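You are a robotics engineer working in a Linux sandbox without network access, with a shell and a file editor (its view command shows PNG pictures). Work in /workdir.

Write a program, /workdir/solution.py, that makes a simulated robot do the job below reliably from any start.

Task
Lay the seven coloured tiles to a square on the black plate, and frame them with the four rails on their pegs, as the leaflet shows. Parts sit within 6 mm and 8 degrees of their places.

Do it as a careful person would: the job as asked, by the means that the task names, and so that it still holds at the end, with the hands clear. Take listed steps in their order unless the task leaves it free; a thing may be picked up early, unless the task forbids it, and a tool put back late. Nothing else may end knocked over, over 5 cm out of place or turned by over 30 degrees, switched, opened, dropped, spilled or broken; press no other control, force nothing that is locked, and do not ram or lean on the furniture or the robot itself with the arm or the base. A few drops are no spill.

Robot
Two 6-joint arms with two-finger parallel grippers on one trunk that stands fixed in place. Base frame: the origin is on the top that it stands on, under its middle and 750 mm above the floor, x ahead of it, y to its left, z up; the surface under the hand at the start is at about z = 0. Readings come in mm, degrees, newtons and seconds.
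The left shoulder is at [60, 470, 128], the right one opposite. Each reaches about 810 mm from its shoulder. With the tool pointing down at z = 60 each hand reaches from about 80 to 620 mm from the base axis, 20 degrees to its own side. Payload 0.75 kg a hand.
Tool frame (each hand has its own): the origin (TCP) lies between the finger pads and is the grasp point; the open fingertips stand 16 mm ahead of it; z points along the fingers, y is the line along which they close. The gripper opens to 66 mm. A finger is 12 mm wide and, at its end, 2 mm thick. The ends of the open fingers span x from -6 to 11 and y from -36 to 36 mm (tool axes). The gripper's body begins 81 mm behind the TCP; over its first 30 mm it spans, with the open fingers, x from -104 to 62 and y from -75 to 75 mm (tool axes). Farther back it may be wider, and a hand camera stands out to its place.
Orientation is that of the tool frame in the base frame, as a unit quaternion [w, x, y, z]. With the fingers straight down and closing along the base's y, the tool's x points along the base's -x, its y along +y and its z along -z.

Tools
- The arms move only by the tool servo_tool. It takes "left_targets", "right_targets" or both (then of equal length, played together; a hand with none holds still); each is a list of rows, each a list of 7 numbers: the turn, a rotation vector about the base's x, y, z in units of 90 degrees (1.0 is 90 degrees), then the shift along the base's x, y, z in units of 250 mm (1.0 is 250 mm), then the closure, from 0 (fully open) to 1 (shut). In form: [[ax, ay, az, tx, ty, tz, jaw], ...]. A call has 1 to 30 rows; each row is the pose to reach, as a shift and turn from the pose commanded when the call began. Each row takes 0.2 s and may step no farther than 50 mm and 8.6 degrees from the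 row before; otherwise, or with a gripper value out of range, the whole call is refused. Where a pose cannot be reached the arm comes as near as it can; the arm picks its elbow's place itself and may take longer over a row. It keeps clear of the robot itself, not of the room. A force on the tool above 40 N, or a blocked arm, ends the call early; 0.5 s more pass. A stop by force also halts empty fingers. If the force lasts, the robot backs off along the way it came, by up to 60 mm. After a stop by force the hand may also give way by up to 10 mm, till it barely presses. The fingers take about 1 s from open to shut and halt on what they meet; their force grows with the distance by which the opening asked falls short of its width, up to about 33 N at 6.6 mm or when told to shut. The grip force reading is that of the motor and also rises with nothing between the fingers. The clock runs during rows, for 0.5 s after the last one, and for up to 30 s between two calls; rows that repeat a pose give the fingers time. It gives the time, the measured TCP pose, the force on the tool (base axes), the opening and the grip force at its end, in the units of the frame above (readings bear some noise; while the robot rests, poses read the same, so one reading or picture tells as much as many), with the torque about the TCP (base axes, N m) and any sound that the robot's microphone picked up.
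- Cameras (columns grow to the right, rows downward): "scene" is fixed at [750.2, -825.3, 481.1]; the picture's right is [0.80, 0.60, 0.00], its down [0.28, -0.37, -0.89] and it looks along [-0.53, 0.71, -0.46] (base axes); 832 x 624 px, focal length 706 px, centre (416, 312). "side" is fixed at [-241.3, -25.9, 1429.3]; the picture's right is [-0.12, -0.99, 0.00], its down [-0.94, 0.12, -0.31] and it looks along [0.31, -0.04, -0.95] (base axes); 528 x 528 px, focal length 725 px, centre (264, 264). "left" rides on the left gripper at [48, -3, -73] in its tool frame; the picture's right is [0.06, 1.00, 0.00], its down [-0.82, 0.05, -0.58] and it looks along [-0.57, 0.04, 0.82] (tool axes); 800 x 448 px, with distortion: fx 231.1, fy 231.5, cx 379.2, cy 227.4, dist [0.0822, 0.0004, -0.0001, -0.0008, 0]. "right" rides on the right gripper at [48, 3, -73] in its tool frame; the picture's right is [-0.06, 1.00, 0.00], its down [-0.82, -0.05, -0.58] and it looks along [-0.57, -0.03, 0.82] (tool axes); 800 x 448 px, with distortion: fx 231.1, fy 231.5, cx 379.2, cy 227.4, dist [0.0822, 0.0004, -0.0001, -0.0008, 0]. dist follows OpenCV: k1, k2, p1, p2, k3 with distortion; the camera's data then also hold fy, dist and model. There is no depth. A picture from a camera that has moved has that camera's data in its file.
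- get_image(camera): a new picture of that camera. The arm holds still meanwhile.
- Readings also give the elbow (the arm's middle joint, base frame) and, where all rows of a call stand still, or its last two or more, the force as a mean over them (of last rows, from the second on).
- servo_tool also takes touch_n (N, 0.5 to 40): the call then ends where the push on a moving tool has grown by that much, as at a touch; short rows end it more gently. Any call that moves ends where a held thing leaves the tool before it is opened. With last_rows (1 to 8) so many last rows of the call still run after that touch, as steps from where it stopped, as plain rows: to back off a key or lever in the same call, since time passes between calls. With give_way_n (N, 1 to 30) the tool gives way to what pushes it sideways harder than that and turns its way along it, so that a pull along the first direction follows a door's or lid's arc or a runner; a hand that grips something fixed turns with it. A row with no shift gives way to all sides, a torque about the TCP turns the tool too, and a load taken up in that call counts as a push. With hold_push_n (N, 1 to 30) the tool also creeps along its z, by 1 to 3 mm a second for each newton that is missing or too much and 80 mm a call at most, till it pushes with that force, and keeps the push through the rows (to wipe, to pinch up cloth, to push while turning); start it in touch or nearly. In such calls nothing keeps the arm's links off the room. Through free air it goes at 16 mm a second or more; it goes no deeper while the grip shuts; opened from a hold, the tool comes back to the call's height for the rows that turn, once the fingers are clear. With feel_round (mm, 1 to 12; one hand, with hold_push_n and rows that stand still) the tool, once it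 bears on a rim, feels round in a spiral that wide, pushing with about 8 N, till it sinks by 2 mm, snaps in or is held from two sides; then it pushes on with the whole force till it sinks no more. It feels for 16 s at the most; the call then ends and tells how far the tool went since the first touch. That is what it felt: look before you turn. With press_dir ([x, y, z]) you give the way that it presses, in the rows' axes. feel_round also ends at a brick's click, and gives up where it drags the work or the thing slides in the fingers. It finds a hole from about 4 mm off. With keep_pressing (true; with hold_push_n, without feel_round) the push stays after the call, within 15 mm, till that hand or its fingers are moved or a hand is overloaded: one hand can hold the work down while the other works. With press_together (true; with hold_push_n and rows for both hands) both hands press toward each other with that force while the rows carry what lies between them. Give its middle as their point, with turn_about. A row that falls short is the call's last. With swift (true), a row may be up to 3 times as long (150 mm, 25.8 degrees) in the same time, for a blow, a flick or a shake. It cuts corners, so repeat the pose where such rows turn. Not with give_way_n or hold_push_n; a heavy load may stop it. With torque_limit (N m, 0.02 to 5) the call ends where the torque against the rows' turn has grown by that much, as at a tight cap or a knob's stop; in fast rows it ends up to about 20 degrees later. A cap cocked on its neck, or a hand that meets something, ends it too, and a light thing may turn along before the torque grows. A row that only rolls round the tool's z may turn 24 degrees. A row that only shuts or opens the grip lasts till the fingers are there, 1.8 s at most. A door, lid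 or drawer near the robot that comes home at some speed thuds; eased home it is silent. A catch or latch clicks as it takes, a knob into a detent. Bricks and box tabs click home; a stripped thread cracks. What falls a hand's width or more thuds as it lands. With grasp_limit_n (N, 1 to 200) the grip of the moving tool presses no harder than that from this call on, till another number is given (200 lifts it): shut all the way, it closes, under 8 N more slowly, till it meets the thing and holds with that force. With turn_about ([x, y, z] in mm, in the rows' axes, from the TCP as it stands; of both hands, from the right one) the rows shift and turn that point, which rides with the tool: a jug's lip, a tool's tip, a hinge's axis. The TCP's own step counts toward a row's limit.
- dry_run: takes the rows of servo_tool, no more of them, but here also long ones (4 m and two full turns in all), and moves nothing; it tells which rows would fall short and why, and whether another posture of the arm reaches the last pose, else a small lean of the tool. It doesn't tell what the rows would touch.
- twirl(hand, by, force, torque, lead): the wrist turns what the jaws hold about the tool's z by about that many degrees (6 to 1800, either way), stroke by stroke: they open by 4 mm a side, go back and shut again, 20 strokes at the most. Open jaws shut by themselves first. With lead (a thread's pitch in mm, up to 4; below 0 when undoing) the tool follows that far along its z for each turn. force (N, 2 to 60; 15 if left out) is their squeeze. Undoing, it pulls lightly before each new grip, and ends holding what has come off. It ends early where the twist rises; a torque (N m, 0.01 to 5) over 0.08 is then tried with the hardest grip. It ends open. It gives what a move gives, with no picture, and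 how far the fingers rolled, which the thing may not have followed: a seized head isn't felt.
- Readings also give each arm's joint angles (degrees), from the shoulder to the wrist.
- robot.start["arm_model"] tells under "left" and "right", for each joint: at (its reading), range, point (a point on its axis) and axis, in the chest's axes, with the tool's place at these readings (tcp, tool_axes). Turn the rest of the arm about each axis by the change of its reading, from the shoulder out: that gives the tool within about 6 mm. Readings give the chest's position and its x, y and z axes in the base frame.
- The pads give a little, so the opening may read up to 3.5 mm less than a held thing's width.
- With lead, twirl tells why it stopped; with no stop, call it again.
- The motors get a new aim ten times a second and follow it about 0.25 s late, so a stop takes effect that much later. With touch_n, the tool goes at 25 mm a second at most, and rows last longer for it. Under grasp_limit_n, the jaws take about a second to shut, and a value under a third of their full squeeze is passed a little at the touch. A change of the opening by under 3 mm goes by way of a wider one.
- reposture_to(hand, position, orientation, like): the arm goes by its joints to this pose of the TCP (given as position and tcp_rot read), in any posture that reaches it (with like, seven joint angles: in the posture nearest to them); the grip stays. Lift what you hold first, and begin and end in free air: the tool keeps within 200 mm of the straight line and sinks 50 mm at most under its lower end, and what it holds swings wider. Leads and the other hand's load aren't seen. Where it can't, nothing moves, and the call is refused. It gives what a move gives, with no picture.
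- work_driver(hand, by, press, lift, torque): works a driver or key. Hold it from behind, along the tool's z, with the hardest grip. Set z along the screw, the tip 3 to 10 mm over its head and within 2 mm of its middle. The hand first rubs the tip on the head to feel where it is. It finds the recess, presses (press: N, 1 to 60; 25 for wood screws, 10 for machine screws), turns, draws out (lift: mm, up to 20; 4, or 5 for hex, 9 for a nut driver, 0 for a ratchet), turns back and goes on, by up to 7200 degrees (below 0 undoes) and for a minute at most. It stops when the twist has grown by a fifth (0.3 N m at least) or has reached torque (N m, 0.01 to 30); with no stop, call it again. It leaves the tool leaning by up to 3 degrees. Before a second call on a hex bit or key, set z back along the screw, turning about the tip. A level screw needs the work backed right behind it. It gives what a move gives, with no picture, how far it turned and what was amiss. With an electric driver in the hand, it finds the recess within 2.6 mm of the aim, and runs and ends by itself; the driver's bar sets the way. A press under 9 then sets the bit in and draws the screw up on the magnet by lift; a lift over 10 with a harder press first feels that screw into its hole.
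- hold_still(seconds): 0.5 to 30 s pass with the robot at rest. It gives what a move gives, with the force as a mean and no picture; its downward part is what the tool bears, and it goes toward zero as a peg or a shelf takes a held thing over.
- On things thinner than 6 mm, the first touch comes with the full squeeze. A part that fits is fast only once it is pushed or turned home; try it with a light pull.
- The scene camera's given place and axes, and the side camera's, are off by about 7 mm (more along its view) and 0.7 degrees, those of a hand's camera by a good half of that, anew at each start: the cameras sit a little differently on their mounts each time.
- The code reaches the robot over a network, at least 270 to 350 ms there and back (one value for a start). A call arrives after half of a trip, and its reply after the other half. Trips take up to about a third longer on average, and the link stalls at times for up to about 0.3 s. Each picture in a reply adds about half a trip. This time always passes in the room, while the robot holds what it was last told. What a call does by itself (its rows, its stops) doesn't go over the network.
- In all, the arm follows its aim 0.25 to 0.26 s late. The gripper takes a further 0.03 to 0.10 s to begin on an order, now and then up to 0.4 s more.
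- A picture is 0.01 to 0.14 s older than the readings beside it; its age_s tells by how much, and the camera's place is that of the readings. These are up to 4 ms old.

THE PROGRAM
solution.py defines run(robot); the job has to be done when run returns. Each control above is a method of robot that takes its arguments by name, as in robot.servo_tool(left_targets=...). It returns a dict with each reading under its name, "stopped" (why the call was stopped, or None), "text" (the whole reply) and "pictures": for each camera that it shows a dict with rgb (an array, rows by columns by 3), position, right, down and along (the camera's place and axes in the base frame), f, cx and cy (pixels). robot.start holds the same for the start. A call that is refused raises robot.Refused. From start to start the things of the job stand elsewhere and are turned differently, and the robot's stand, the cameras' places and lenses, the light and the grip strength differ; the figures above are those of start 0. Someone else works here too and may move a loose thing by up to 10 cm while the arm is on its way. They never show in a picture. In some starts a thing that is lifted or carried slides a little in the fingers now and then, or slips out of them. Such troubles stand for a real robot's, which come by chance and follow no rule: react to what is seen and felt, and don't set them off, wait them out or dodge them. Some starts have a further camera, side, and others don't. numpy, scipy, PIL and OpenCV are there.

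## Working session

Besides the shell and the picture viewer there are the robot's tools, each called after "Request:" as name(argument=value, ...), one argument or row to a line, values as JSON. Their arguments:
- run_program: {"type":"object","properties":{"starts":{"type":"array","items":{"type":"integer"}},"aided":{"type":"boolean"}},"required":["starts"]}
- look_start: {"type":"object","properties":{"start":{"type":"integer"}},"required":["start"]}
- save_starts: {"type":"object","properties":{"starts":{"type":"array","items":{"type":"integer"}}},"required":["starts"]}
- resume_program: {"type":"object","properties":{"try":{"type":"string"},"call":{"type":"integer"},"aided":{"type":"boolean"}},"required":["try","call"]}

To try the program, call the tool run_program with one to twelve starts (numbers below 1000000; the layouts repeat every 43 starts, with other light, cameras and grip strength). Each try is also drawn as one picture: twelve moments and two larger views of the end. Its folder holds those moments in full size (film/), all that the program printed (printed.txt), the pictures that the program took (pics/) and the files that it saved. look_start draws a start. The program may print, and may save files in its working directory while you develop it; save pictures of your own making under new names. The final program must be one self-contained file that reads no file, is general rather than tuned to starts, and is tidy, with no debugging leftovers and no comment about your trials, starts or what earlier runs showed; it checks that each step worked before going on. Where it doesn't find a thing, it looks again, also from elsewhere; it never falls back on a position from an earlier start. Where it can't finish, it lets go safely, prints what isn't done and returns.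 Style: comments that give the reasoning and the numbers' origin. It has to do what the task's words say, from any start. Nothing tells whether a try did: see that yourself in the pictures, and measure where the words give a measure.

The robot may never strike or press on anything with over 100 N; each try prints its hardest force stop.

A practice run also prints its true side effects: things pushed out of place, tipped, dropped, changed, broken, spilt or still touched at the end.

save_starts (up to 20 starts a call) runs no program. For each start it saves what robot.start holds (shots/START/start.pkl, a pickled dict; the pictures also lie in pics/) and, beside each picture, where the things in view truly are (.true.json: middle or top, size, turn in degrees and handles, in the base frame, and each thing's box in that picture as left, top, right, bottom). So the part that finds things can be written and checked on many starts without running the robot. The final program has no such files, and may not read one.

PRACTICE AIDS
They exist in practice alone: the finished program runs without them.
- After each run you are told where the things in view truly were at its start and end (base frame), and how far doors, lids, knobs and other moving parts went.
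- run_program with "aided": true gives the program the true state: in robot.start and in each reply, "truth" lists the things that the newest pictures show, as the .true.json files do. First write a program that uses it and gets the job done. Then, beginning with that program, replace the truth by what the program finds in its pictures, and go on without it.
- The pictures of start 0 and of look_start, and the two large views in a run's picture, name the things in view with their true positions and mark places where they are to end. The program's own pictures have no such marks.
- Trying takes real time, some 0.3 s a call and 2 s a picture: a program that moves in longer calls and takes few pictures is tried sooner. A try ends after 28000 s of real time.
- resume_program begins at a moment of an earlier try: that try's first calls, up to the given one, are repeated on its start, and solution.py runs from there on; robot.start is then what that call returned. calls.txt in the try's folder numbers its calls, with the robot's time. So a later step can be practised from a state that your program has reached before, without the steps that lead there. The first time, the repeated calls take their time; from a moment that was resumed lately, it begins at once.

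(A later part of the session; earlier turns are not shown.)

```bash
cd /workdir && ls && wc -l src/*.py && cat build.sh resume.sh && cat src/p1*.py src/p2*.py
```

```text
__pycache__
build.sh
dev
pics
resume.sh
runs
sheet.py
shots
solution.py
src
start0
tab.py
v
  203 src/p1_geometry.py
  171 src/p2_camera.py
  157 src/p3_arm.py
  137 src/p4_plate.py
  135 src/p5_parts.py
  191 src/p6_scene.py
  146 src/p7_reach.py
  168 src/p8_hands.py
  307 src/p9_job.py
 1615 total
#!/bin/bash
# usage: build.sh [experiment file]  -> dev build; build.sh final -> clean build
cd /workdir
if [ "$1" = final ]; then cat src/p*.py | grep -v -E '^ *(note|keep)\(' > solution.py; else cat src/p*.py $1 dev/rec.py > solution.py; fi
cat src/p*.py > dev/lib.py; printf '\ndef note(*a): print(*[np.round(x,2) if isinstance(x,(float,np.ndarray)) else x for x in a])\n' >> dev/lib.py
python3 -m py_compile solution.py
#!/bin/bash
# usage: resume.sh run call expfile : builds with the state kept at that call
cd /workdir
python3 - "$@" <<'PY'
import sys,pickle,zlib,base64
K=pickle.load(open(f'runs/{sys.argv[1]}/keep.pkl','rb'));c=int(sys.argv[2])
print('kept at',list(K['states']))
s=base64.b64encode(zlib.compress(K['states'][c])).decode()
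open('dev/_r.py','w').write(open('dev/x5.py').read()+f"\nimport zlib,base64\nSTATE=zlib.decompress(base64.b64decode('{s}'));BASE={c}\n"
 "def run(robot):\n    KEEP['base']=BASE\n    trial(restore(STATE,robot))\n"+open(sys.argv[3]).read())
PY
./build.sh dev/_r.py
"""Lay the tangram on its plate and frame it, in the leaflet's order.

Units are mm and radians; a pose is a 4 x 4 matrix. The arms are soft and their
readings are off by degrees, so the program first calibrates each arm and its
hand camera against the fingers and the plate. It then measures every part from
close by, sets it down near its place and slides it home with the fingertips.
"""
import cv2
import numpy as np
from scipy.optimize import least_squares
from scipy.spatial.transform import Rotation

DEG = np.pi / 180
inv, norm = np.linalg.inv, np.linalg.norm


class Trouble(Exception):
    """A step did not work out; the caller may look again and repeat it."""


# ------------------------------------------------------------------ geometry

def pose(rotation=np.eye(3), position=(0, 0, 0)):
    T = np.eye(4)
    T[:3, :3], T[:3, 3] = rotation, position
    return T


def turn(vector):
    return cv2.Rodrigues(np.asarray(vector, float))[0]


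def turn_of(R):
    """Rotation vector of R, exact also for tiny angles."""
    v = np.array([R[2, 1] - R[1, 2], R[0, 2] - R[2, 0], R[1, 0] - R[0, 1]]) / 2
    angle = np.arctan2(norm(v), (np.trace(R) - 1) / 2)
    return v / np.sinc(angle / np.pi) if angle < 3 else cv2.Rodrigues(np.array(R))[0].ravel()


def rot_x(a):
    return turn((a, 0, 0))


def rot_y(a):
    c, s = np.cos(a), np.sin(a)
    return np.array([[c, 0, s], [0, 1, 0], [-s, 0, c]])


def rot_z(a):
    c, s = np.cos(a), np.sin(a)
    return np.array([[c, -s, 0], [s, c, 0], [0, 0, 1]])


def twist(six):
    return pose(turn(six[3:]), six[:3])


def twist_of(T):
    return np.r_[T[:3, 3], turn_of(T[:3, :3])]


def flat(x, y, yaw=0.0, z=0.0):
    return pose(rot_z(yaw), (x, y, z))


def moved(T, shift):
    return pose(T[:3, :3], T[:3, 3] + shift)


def raised(T, dz):
    return moved(T, (0, 0, dz))


def apply(T, points):
    return np.asarray(points) @ T[:3, :3].T + T[:3, 3]


def at_height(points, z):
    points = np.asarray(points, float)
    return np.c_[points, np.full(len(points), z)]


def wrap(angle, period=2 * np.pi):
    return (angle + period / 2) % period - period / 2


def unit(v):
    return v / (norm(v, axis=-1, keepdims=True) + 1e-12)


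def yaw_of(T):
    return np.arctan2(T[1, 0] - T[0, 1], T[0, 0] + T[1, 1])


def tilt_of(T):
    return np.arccos(min(1.0, abs(T[2, 2])))


def level(T):
    return flat(T[0, 3], T[1, 3], yaw_of(T), T[2, 3])


def box(x0, x1, y0, y1):
    return np.array([[x0, y0], [x1, y0], [x1, y1], [x0, y1]], float)


def normals(polygon):
    """Outward normals of a convex, anticlockwise polygon; side i starts at corner i."""
    sides = np.roll(polygon, -1, axis=0) - polygon
    return unit(np.c_[sides[:, 1], -sides[:, 0]])


def outside(points, polygon):
    """How far each point lies beyond the polygon's sides (below 0: inside)."""
    n = normals(polygon)
    return (points[..., :2] @ n.T - np.sum(polygon * n, axis=1)).max(axis=-1)


def gap_between(a, b, shifts=np.zeros(2)):
    """Gap between two convex polygons (below 0: overlap), for each shift of the first."""
    n = np.vstack([-normals(a), normals(b)])
    return ((a @ n.T).min(axis=0) - (b @ n.T).max(axis=0) + shifts @ n.T).max(axis=-1)


def hull(points):
    return cv2.convexHull(np.float32(points[:, :2]))[:, 0].astype(float)


def ring(radius, count):
    return radius * np.array([rot_z(a)[:2, 0] for a in np.arange(count) * 2 * np.pi / count])


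class Body:
    """A convex prism that stands on z = 0 of its frame; T is its pose, None while unknown."""

    def __init__(self, outline, height, T=None):
        self.outline, self.height, self.T = outline, height, T
        n = normals(outline)
        self.normals = np.vstack([at_height(n, 0), (0, 0, 1), (0, 0, -1)])
        self.offsets = np.r_[np.sum(outline * n, axis=1), height, 0]
        self.corners = np.vstack([at_height(outline, 0), at_height(outline, height)])

    def beyond(self, points):
        """How far points lie beyond each face."""
        return apply(inv(self.T), points) @ self.normals.T - self.offsets

    def hides(self, eye, points):
        """Whether the body, grown sideways by a millimetre, lies between the eye and each point."""
        start, end = (self.beyond(p) - (self.normals[:, 2] == 0) for p in (eye, points))
        t = start / np.where(abs(start - end) < 1e-9, 1e-9, start - end)
        enter = np.where(start > end, t, 0).max(axis=-1).clip(0)
        leave = np.where(start <= end, t, 1).min(axis=-1)
        return (enter < leave) & (enter < 0.985)

    @property
    def footprint(self):
        return hull(apply(self.T, self.corners))

    @property
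    def top(self):
        return apply(self.T, self.corners)[:, 2].max()

    @property
    def middle(self):
        return apply(self.T, (0, 0, self.height / 2))


DOWN = pose(rot_y(np.pi))


def hand_pose(position, yaw, pitch=0.0, roll=0.0):
    """Fingers down, the camera looking toward yaw; pitch leans them that way too."""
    return pose(rot_z(yaw) @ rot_y(np.pi - pitch) @ rot_x(roll), position)


# ---------------------------------------------------------------- kinematics
# Link sizes and joint ranges are those of robot.start["arm_model"].

UPPER_ARM = np.array([59.55, 0.0, 300.0])
FOREARM, WRIST_TO_TCP, TCP_TO_TIP = 300.0, 199.7, 16.0
JOINT_LOW = np.array([-170, -100, 24, -170, 8, -168]) * DEG     # elbow: 13 deg short of straight
JOINT_HIGH = np.array([170, 67, 172, 170, 123, 168]) * DEG


def forward(shoulder, q):
    R = rot_z(q[0]) @ rot_y(q[1])
    p = shoulder + R @ UPPER_ARM
    R = R @ rot_y(q[2])
    p = p + R[:, 2] * FOREARM
    R = R @ rot_z(q[3]) @ rot_y(q[4]) @ rot_z(q[5])
    return pose(R, p + R[:, 2] * WRIST_TO_TCP)


def inverse(shoulder, T):
    """Elbow-up joint angles for a TCP pose; out of reach, the arm comes out straight."""
    w = T[:3, 3] - T[:3, 2] * WRIST_TO_TCP - shoulder
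    upper, crank = norm(UPPER_ARM), np.arctan2(UPPER_ARM[0], UPPER_ARM[2])
    bend = np.arccos(np.clip((w @ w - upper ** 2 - FOREARM ** 2) / (2 * upper * FOREARM), -1, 1))
    lean = np.arctan2(norm(w[:2]), w[2]) - np.arctan2(FOREARM * np.sin(bend), upper + FOREARM * np.cos(bend))
    waist = np.arctan2(w[1], w[0])
    M = (rot_z(waist) @ rot_y(lean + bend)).T @ T[:3, :3]
    return np.array([waist, lean - crank, bend + crank, np.arctan2(M[1, 2], M[0, 2]),
                     np.arccos(np.clip(M[2, 2], -1, 1)), np.arctan2(M[2, 1], -M[2, 0])])


# ------------------------------------------------------------------ pictures
# The hand frame used throughout has the tool's axes, with its origin midway between
# the two fingertips' ends. Finger outline (x, y beyond the pad, z), measured in it:

TIP_HALF = 5.0
FINGER_EDGES = np.array([[[5.0, 1.6, 0], [12.0, 17.5, -35.6]],      # outer edge, camera side
                         [[5.0, 0, 0], [-5.0, 0, 0]],               # the tip's end
                         [[-5.0, 0, 0], [-25.1, 5.6, -55.6]]])      # inner edge, far side
TABLE_COLOUR = np.array([196.0, 167.0, 91.0])       # as a camera of average colour cast shows it


def finger_edges(gap, side):
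    return (FINGER_EDGES + (0, gap / 2, 0)) * (1, side, 1)


def tool_camera(side):
    """The hand camera in the TCP's frame, as the robot reckons it."""
    along = unit(np.array([-0.5744, 0.0345 * side, 0.8179]))
    right = np.array([0.0604 * side, 0.9982, 0.0])
    right = unit(right - along * (right @ along))
    return pose(np.c_[right, np.cross(along, right), along], (47.5, -2.8 * side, -72.6))


class Shot:
    """A hand camera's picture, freed of distortion, with the arm's state at that moment."""

    def __init__(self, arm, picture, q):
        self.arm, self.q, self.gap = arm, q, arm.gap
        # The given centre counts from the picture's corner, OpenCV from the first pixel's middle.
        self.f, self.centre = picture["f"], np.array([picture["cx"], picture["cy"]]) - 0.5
        K = np.array([[self.f, 0, self.centre[0]], [0, self.f, self.centre[1]], [0, 0, 1]])
        lens = K.copy()
        lens[1, 1] = picture.get("fy", self.f)
        height, width = picture["rgb"].shape[:2]
        u, v = cv2.initUndistortRectifyMap(lens, np.array(picture.get("dist", np.zeros(5)), float),
                                           None, K, (width, height), cv2.CV_32FC1)
        self.rgb = cv2.remap(np.ascontiguousarray(picture["rgb"][..., :3], np.uint8), u, v, cv2.INTER_CUBIC)
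        self.lit = ((u > 2) & (u < width - 3) & (v > 2) & (v < height - 3)).astype(np.uint8)
        # Exposure changes from picture to picture; the yellow table, where it shows, is the yardstick.
        sample = np.float32(self.rgb[::5, ::5])
        hue, saturation, value = cv2.split(cv2.cvtColor(sample, cv2.COLOR_RGB2HSV))
        table = sample[(abs(hue - 44) < 11) & (abs(saturation - 0.53) < 0.18) & (value > 80)]
        self.table = np.median(table, axis=0) if len(table) > 300 else 1.15 * TABLE_COLOUR
        self.light = self.table[1] * TABLE_COLOUR[0] / TABLE_COLOUR[1]
        self.update()

    def update(self):
        """Take the camera's place and the fingers' shadow from the arm's present calibration."""
        self.hand = self.arm.hand_at(self.q)
        self.camera = self.hand @ self.arm.mount
        hidden = np.zeros_like(self.lit)
        for side in (-1, 1):
            e = self.pixels(apply(inv(self.arm.mount), finger_edges(self.gap, side)))
            # Past the measured edges the finger is taken as wide as the picture and as long.
            low = e[2, 0] + 6 * (e[2, 1] - e[2, 0])
            far = self.centre[0] + side * 2000
            outline = [e[0, 1], e[0, 0], e[1, 0], e[1, 1], low, (far, low[1]), (far, e[0, 1, 1])]
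            cv2.fillPoly(hidden, [np.int32(outline)], 1)
        self.clear = self.lit & (1 - cv2.dilate(hidden, np.ones((7, 7), np.uint8)))

    def pixels(self, points):
        """Project points that are given in the camera's frame."""
        depth = points[..., 2:]
        return np.where(depth > 5, self.f * points[..., :2] / np.maximum(depth, 5) + self.centre, -999)

    def project(self, points):
        return self.pixels(apply(inv(self.camera), points))

    def colours(self, uv):
        uv = uv.astype(np.float32)
        return cv2.remap(self.rgb.astype(np.float32), uv, None, cv2.INTER_LINEAR)

    def sees(self, uv):
        u, v = np.rint(uv[..., 0]).astype(int), np.rint(uv[..., 1]).astype(int)
        height, width = self.clear.shape
        return (self.clear[v.clip(0, height - 1), u.clip(0, width - 1)] > 0) & \
            (u >= 0) & (u < width) & (v >= 0) & (v < height)

    def planes(self, uv, n):
        """Normals of the planes through the lens and the image lines (point uv, normal n)."""
        return np.c_[n, -np.sum(n * (uv - self.centre), axis=1) / self.f]

    def trace(self, T, points, along, outward, reach, judge, masked=True):
        """Look for a body's edge across each of its points; T is the body in the camera's frame.

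        judge(inner, outer) rates the colours on both sides of a candidate. Returns the
        indices of the points that found an edge, their planes, and how many were in view.
        """
        uv = self.pixels(apply(T, points))
        step = self.pixels(apply(T, points + 0.1 * along)) - uv
        n = unit(np.c_[step[:, 1], -step[:, 0]])
        n *= np.sign(np.sum(n * (self.pixels(apply(T, points + 0.1 * outward)) - uv), axis=1))[:, None]
        index = np.flatnonzero(self.sees(uv) if masked else uv[:, 0] > 0)
        if not len(index):
            return index, np.zeros((0, 3)), 0
        uv, n = uv[index], n[index]
        s = np.arange(-reach - 3, reach + 3.1, 0.5)
        ray = uv[:, None] + s[:, None] * n[:, None]
        sideways = np.c_[n[:, 1], -n[:, 0]][:, None]
        profile = self.colours(np.vstack([ray - sideways, ray, ray + sideways]))
        profile = profile.reshape(3, len(uv), -1, 3).mean(axis=0)
        slope = norm(profile[:, 7:-3] - profile[:, 3:-7], axis=2)
        rating = judge(profile[:, :-10], profile[:, 10:])
        s, rows = s[5:-5], np.arange(len(uv))
        peak = (slope >= np.roll(slope, 1, axis=1)) & (slope >= np.roll(slope, -1, axis=1)) & (slope > 8)
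        score = (np.sqrt(slope) * rating * peak / (1 + (s / (1.5 * reach)) ** 2))[:, 1:-1]
        best = score.argmax(axis=1) + 1
        a, b, c = (slope[rows, best + k] for k in (-1, 0, 1))
        found = uv + (s[best] + 0.25 * (a - c) / np.minimum(a - 2 * b + c, -1e-6))[:, None] * n
        good = (score.max(axis=1) > 0) & (rating[rows, best] > 0.3)
        if masked:
            good &= self.sees(found)
        return index[good], self.planes(found[good], n[good]), len(index)


def ramp(value, low, high):
    return np.clip((value - low) / (high - low), 0, 1)


def fit_pose(T, sightings, prior, doubt, scale):
    """Move the body pose T until its points lie in the planes in which they were seen.

    A sighting is (shot, camera pose, body points, planes, weights). doubt is the prior's
    covariance, in the body's axes; scale is the miss in pixels that halves a
    point's say. Returns the pose, its information matrix and the misses in pixels.
    """
    for _ in range(5):
        rows, misses, weights = [np.zeros((0, 6))], [np.zeros(0)], [np.zeros(0)]
        for shot, camera, points, planes, weight in sightings:
            M = inv(camera) @ T
            seen = apply(M, points)
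            gain = shot.f / np.maximum(seen[:, 2], 5)
            miss = np.sum(planes * seen, axis=1) * gain
            n = (planes * gain[:, None] - np.outer(miss * gain / shot.f, (0, 0, 1))) @ M[:3, :3]
            rows.append(np.c_[n, np.cross(points, n)])
            misses.append(miss)
            weights.append(weight / (1 + (miss / scale) ** 2))
        J, miss, w = np.vstack(rows), np.concatenate(misses), np.concatenate(weights)
        information = J.T @ (J * w[:, None]) / scale ** 2
        pull = J.T @ (w * miss) / scale ** 2 + inv(doubt) @ twist_of(inv(prior) @ T)
        T = T @ twist(-np.linalg.solve(information + inv(doubt), pull))
    return T, information, miss


def spread(xy, z, tilt, yaw):
    """A pose's covariance, from standard deviations in mm and degrees."""
    return np.diag([xy, xy, z, tilt * DEG, tilt * DEG, yaw * DEG]) ** 2


def find_mount(shots, nominal):
    """The camera's pose in the hand frame, from the outlines of the dark fingers."""
    def judge(inner, outer):
        return ramp(outer.max(axis=-1) - inner.max(axis=-1), 25, 60) * (np.ptp(inner, axis=-1) < 45)

    T = prior = inv(nominal)
    for reach, scale in ((24, 8), (14, 4), (7, 2), (3, 0.7), (2, 0.4)):
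        sightings, wanted = [], 0
        for shot in shots:
            for side in (-1, 1):
                outwards = ((1, 0, 0), (0, -side, 0), (0, -side, 0))
                for (a, b), last, outward in zip(finger_edges(shot.gap, side), (0.5, 0.85, 0.7), outwards):
                    points = a + np.linspace(0.15, last, 10)[:, None] * (b - a)
                    index, planes, count = shot.trace(T, points, unit(b - a), np.array(outward), reach, judge, False)
                    sightings.append((shot, np.eye(4), points[index], planes, np.ones(len(index))))
                    wanted += count
        T, _, miss = fit_pose(T, sightings, prior, spread(4, 5, 0.35, 0.35), scale)
    if np.sum(abs(miss) < 1) < 0.4 * wanted:
        raise Trouble("the fingers are not where the hand camera should see them")
    return inv(T)
```

```bash
cd /workdir && cat src/p3*.py src/p4*.py
```

```text
# ---------------------------------------------------------------------- arms

OPEN = 66.0
# Friction lets a joint rest this far short of its command, with the wrist 500 mm out.
JOINT_PLAY = np.array([0.16, 1.0, 0.54, 0.24, 0.29, 0.22]) * DEG
STROKE = 35.0       # a descent this long, slowing down, ends within about 0.6 mm of where it last did


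class Arm:
    """One arm, driven in terms of the true pose of its fingertips."""

    def __init__(self, robot, name):
        self.robot, self.name = robot, name
        self.side = 1 if name == "left" else -1
        self.shoulder = np.array([60.0, 470.0 * self.side, 128.0])
        self.mount = flat(-2.0, 0, 0, -TCP_TO_TIP - 1.5) @ tool_camera(self.side)
        self.tint = np.ones(3)          # the camera's colour cast
        self.errors = np.zeros(15)      # 6 joint zeros, 3 of the foot's place, 6 of the tip's pose
        self.bias = np.zeros(6)         # joint angles behind the camera's pose, less those read
        self.heading = np.zeros(6)      # each joint's last direction
        self.read(robot.start)
        self.command = forward(self.shoulder, self.q + self.lead(self.q))
        self.jaw = 1 - min(self.gap / OPEN, 1.0)

    def read(self, reply):
        w, *xyz = reply[self.name + "_tcp_rot"]
        tcp = pose(Rotation.from_quat([*xyz, w]).as_matrix(), reply[self.name + "_position"])
        self.q = inverse(self.shoulder, tcp) + self.bias
        self.gap = reply[self.name + "_finger_gap"]
        self.force = np.array(reply[self.name + "_wrist_force"])

    def hand_at(self, q, errors=None):
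        e = self.errors if errors is None else errors
        return forward(self.shoulder + e[6:9], q + e[:6]) @ flat(2.0, 0, 0, TCP_TO_TIP) @ twist(e[9:])

    @property
    def hand(self):
        return self.hand_at(self.q)

    def joints_for(self, T):
        e = self.errors
        return inverse(self.shoulder + e[6:9], T @ inv(flat(2.0, 0, 0, TCP_TO_TIP) @ twist(e[9:]))) - e[:6]

    def reaches(self, T):
        q = self.joints_for(T)
        return bool(np.all(q > JOINT_LOW) and np.all(q < JOINT_HIGH))

    def bearing(self, point):
        return np.arctan2(*(point[:2] - self.shoulder[:2])[::-1])

    def lead(self, q):
        """How far each joint's command has to be ahead: its sag under gravity and its friction."""
        lever = ((rot_y(q[1]) @ UPPER_ARM)[0] + FOREARM * np.sin(q[1] + q[2])) / 500
        sag = np.array([0, -1.14 * lever, -0.27 * np.sin(q[1] + q[2]), 0, 0, 0]) * DEG
        return sag + self.heading * JOINT_PLAY * (1, max(1.2 * lever - 0.2, 0.3), 1, 1, 1, 1)

    def rows(self, poses):
        return [[*map(float, turn_of(T[:3, :3] @ self.command[:3, :3].T) / (90 * DEG)),
                 *map(float, (T[:3, 3] - self.command[:3, 3]) / 250), float(self.jaw)] for T in poses]

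    def send(self, targets, **options):
        """Command TCP poses, cut into rows of a legal length. Returns why it stopped, if it did."""
        poses, last = [], self.command
        for T in targets:
            shift, swing = T[:3, 3] - last[:3, 3], turn_of(T[:3, :3] @ last[:3, :3].T)
            count = int(max(norm(shift) / 49, norm(swing) / (8.4 * DEG))) + 1
            poses += [pose(turn(swing * k) @ last[:3, :3], last[:3, 3] + shift * k)
                      for k in np.arange(1, count + 1) / count]
            last = T
        for i in range(0, len(poses), 20):      # 20 rows turn by less than 180 degrees
            reply = self.robot.servo_tool(**{self.name + "_targets": self.rows(poses[i:i + 20])}, **options)
            self.command = poses[i:i + 20][-1]
            self.read(reply)
            if reply["stopped"]:
                self.heading = np.zeros(6)
                self.settle(1.0)
                return reply["stopped"]
        return None

    def settle(self, trust):
        """Rows count from a command that is never reported: infer it from where the arm rests."""
        inferred = forward(self.shoulder, self.q + self.lead(self.q))
        self.command = self.command @ twist(trust * twist_of(inv(self.command) @ inferred))

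    def follow(self, path, trust=1.0, **options):
        """Go through joint angles; trust says how much of the final miss is taken as lasting."""
        targets, before = [], self.q
        for q in path:
            self.heading = np.clip(self.heading + (q - before) / (0.15 * DEG), -1, 1)
            aim = q + self.lead(q)
            aim[2] = max(aim[2], JOINT_LOW[2] - 5 * DEG)
            targets.append(forward(self.shoulder, aim))
            before = q
        stopped = self.send(targets, **options)
        self.settle(trust)
        return stopped

    def line(self, A, B, step):
        """Poses along the straight line from A to B, turning the way that the wrist can."""
        def split(T):
            yaw, bearing = yaw_of(T @ DOWN), self.bearing(T[:3, 3])
            return np.r_[T[:3, 3], bearing + wrap(yaw - bearing), turn_of((rot_z(yaw) @ DOWN[:3, :3]).T @ T[:3, :3])]
        a, b = split(A), split(B)
        count = int(max(norm((b - a)[:3]) / step, norm((b - a)[3:]) / (7 * DEG))) + 1
        return [pose(rot_z(v[3]) @ DOWN[:3, :3] @ turn(v[4:]), v[:3]) for v in np.linspace(a, b, count + 1)[1:]]

    def go(self, *poses, step=35.0, **options):
        path = sum((self.line(A, B, step) for A, B in zip((self.hand,) + poses, poses)), [])
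        return self.follow([self.joints_for(T) for T in path], **options)

    def rise(self, height):
        """Straight up, gently at first, since the fingers may be close beside something."""
        hand = self.hand
        return self.follow([self.joints_for(raised(hand, k * height)) for k in (0.08, 0.25, 0.6, 1)], trust=0.5)

    def land(self, T, trust, **options):
        """Come down on T, with every joint arriving from the same side each time. Returns the miss."""
        q = self.joints_for(T)
        # Shoulder and elbow both have to move well, else one of them sticks.
        change = q - self.joints_for(raised(T, 5))
        share = np.clip(change[2] / change[1], 0.5, 2)
        back = (forward(self.shoulder, q - 0.01 * np.array([0, 1, share, 0, -1 - share, 0]))
                - forward(self.shoulder, q))[:3, 3]
        back *= STROKE / back[2]
        down = [self.joints_for(moved(T, k * back)) for k in (1, 0.74, 0.5, 0.3, 0.15, 0.06, 0)]
        aside = np.array([1, 0, 0, 1.5, 0, 1.5]) * DEG
        hand = self.hand
        climb = T[2, 3] + STROKE - hand[2, 3]
        up = [self.joints_for(raised(hand, k * climb)) for k in ((0.2, 0.6, 1) if climb > 22 else ())]
        stopped = self.follow(up + [down[0] - aside, down[0] - aside / 2] + down, trust, **options)
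        if stopped:
            raise Trouble(f"the {self.name} hand was stopped on its way down: {stopped}")
        return self.hand[:3, 3] - T[:3, 3]

    def aim_gap(self, gap):
        """The opening to ask for in the rows to come."""
        self.jaw = float(np.clip(1 - gap / OPEN, 0, 1))

    def set_gap(self, gap, **options):
        self.aim_gap(gap)
        return self.send([self.command], **options)

    def would_reach(self, poses):
        """The robot's own word on whether it can pass through these poses without meeting itself."""
        rows = self.rows([forward(self.shoulder, self.joints_for(T)) for T in poses])
        return "fall short" not in self.robot.dry_run(**{self.name + "_targets": rows})["text"]

    def look(self):
        picture = self.robot.get_image(camera=self.name)["pictures"][self.name]
        u, _, v = np.linalg.svd(np.array([picture["right"], picture["down"], picture["along"]]).T)
        q = inverse(self.shoulder, pose(u @ v, picture["position"]) @ inv(tool_camera(self.side)))
        # The picture's pose is steadier than the readings, and has a zero of its own.
        self.bias = self.bias + 0.4 * (q - self.q)
        self.q = q
        return Shot(self, picture, q)


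# ----------------------------------------------------------------- the plate
# Plate frame: origin under its middle, x away from the label, y to the left.

PLATE_HALF, PLATE_FOOT, PLATE_TOP = 100.0, 2.0, 12.0
PEG_RADIUS, PEG_TOP = 4.0, 22.0
PEGS = np.array([(rot_z(k * np.pi / 2) @ (73.4, t, 0))[:2] for k in range(4) for t in (54.1, -35.9)])
PEG_GLINT = 19.8        # height of the middle of a peg's bright, bevelled head


class Grid:
    """Square cells on a level plane; rows run along x, columns along y."""

    def __init__(self, x0, x1, y0, y1, cell):
        self.origin, self.cell = np.array([x0, y0], float), cell
        self.points = np.stack(np.meshgrid(np.arange(x0, x1, cell), np.arange(y0, y1, cell), indexing="ij"), -1)
        self.shape = self.points.shape[:2]

    def view(self, shot, z):
        """The picture as it falls on the plane at height z, and where it shows that plane."""
        uv = shot.project(np.dstack([self.points, np.full(self.shape, z)]))
        return shot.colours(uv), shot.sees(uv)

    def mask(self, polygon):
        image = np.zeros(self.shape, np.uint8)
        corners = np.int32(np.rint((polygon - self.origin)[:, ::-1] / self.cell * 16))
        return cv2.fillConvexPoly(image, corners, 1, shift=4) > 0

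    def match(self, evidence, polygon, rim, yaws):
        """Best (score, x, y, yaw) of a shape with evidence of +1 inside and -1 on a rim round it."""
        size = int((norm(polygon, axis=1).max() + 2 * rim) / self.cell) + 1
        offsets = np.stack(np.mgrid[-size:size + 1, -size:size + 1], -1) * self.cell
        best = (-np.inf, 0, 0, 0)
        for yaw in yaws:
            beyond = outside(offsets, polygon @ rot_z(yaw)[:2, :2].T)
            inner, border = beyond < 0, (beyond > 0.25 * rim) & (beyond < rim)
            kernel = np.float32(0.6 * inner / inner.sum() - 0.4 * border / border.sum())
            score = cv2.filter2D(np.float32(evidence), -1, kernel, borderType=cv2.BORDER_CONSTANT)
            i = np.unravel_index(score.argmax(), self.shape)
            best = max(best, (score[i], *self.points[i], yaw))
        return best


def plate_like(rgb):
    """Dark and without hue; the rails' board is bluer and lighter."""
    top = rgb.max(axis=-1)
    return ramp(top, 165, 140) * ramp(np.ptp(rgb, axis=-1) / (top + 15), 0.3, 0.22)


def spot_plate(shots):
    """The plate's rough pose and how well it matches, from pictures of any part of it."""
    grid = Grid(80, 540, -300, 320, 5.0)
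    votes, views = np.zeros(grid.shape), np.zeros(grid.shape)
    for shot in shots:
        rgb, seen = grid.view(shot, PLATE_TOP)
        votes += seen * (2 * plate_like(rgb) - 1)
        views += seen
    square = box(-PLATE_HALF, PLATE_HALF, -PLATE_HALF, PLATE_HALF)
    score, x, y, yaw = grid.match(votes / np.maximum(views, 1), square, 24, np.arange(-45, 45, 3) * DEG)
    return flat(x, y, yaw), score


def plate_edges(shot, T, reach):
    def judge(inner, outer):
        warmer = (outer - inner) @ (1.0, 0.5, -0.5)
        return ramp(warmer, 15, 50) * (np.ptp(inner, axis=-1) < 50)

    M = inv(shot.camera) @ T
    eye, parts = inv(M)[:3, 3], []
    for k in range(4):
        R = rot_z(k * np.pi / 2)
        t = np.arange(-94.0, 95, 4)
        t = t[abs(t) > (45 if k == 2 else -1)]          # the label lies along the near edge
        z = PLATE_FOOT if eye @ R[:, 0] > PLATE_HALF else PLATE_TOP
        points = np.c_[np.full(len(t), PLATE_HALF), t, np.full(len(t), z)] @ R.T
        index, planes, _ = shot.trace(M, points, R[:, 1], R[:, 0], reach, judge)
        parts.append((shot, shot.camera, points[index], planes, np.full(len(index), 0.3)))
    return parts


def plate_pegs(shot, T, reach, bare):
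    """Sightings of the pegs' heads: bright blobs of the expected size."""
    circle = at_height(ring(PEG_RADIUS, 12), 0)
    points, planes = [], []
    for peg in at_height(PEGS[bare], PEG_GLINT):
        rim = shot.project(apply(T, peg + circle))
        if not shot.sees(rim).all():
            continue
        middle = rim.mean(axis=0)
        half = int(abs(rim - middle).max() + reach)
        red = cv2.getRectSubPix(shot.rgb, (2 * half + 1, 2 * half + 1), tuple(middle))[..., 0].astype(np.float32)
        ground = np.percentile(red, 35)
        bright = red[red > ground + 30]
        if len(bright) < 5:
            continue
        fine = cv2.resize(red, None, fx=4, fy=4)
        _, _, stats, centres = cv2.connectedComponentsWithStats(
            np.uint8(fine > 0.6 * ground + 0.4 * np.percentile(bright, 40)))
        area = 16 * cv2.contourArea(np.float32(rim))
        for (x, y, w, h, size), centre in zip(stats[1:], centres[1:]):
            if 0.5 < size / area < 1.7 and min(x, y) > 0 and max(x + w, y + h) < len(fine):
                uv = shot.project(apply(T, peg)) + (centre + 0.5) / 4 - 0.5 - half
                points += [peg, peg]
                planes.append(shot.planes(np.array([uv, uv]), np.eye(2)))
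                break
    return [(shot, shot.camera, np.array(points), np.vstack(planes), np.full(len(points), 2.0))] if points else []


def fit_plate(shot, prior, doubt, reaches, bare=slice(None)):
    """The plate's pose as this picture has it, that pose's information, and the number of good sightings."""
    T = prior
    for reach in reaches:
        sightings = plate_edges(shot, T, reach) + (plate_pegs(shot, T, reach + 3, bare) if reach < 7 else [])
        T, information, miss = fit_pose(T, sightings, prior, doubt, max(0.6, reach / 4))
    return T, information, int(np.sum(abs(miss) < 1))


def calibrate(arms, views, plate):
    """Fit the arms' errors and the plate's pose to views of it: (shot, plate in camera, information)."""
    # One sigma of each error, as far as the task's text gives them; and of a single reading.
    likely = np.r_[np.array([1.5, 0.5, 0.5, 3.5, 1.5, 3.5]) * DEG, 4, 4, 4, 2, 2, 2, [0.3 * DEG] * 3]
    jitter = spread(0.6, 0.6, 0.15, 0.15)
    roots = [np.linalg.cholesky(inv(inv(information + 1e-6 * np.eye(6)) + jitter)).T for _, _, information in views]

    def misses(x):
        errors = dict(zip(arms, x[3:].reshape(len(arms), -1) * likely))
        place = plate @ flat(x[0], x[1], x[2] * DEG)
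        parts = [root @ twist_of(inv(shot.arm.hand_at(shot.q, errors[shot.arm]) @ shot.arm.mount @ seen) @ place)
                 for (shot, seen, _), root in zip(views, roots)]
        return np.concatenate(parts + [x[3:]])

    x = np.concatenate([np.zeros(3)] + [arm.errors / likely for arm in arms])
    x = least_squares(misses, x, loss="soft_l1", f_scale=2.0, max_nfev=20).x
    for arm, errors in zip(arms, x[3:].reshape(len(arms), -1) * likely):
        arm.errors = errors
    return plate @ flat(x[0], x[1], x[2] * DEG), misses(x)[:6 * len(views)].reshape(-1, 6)
```

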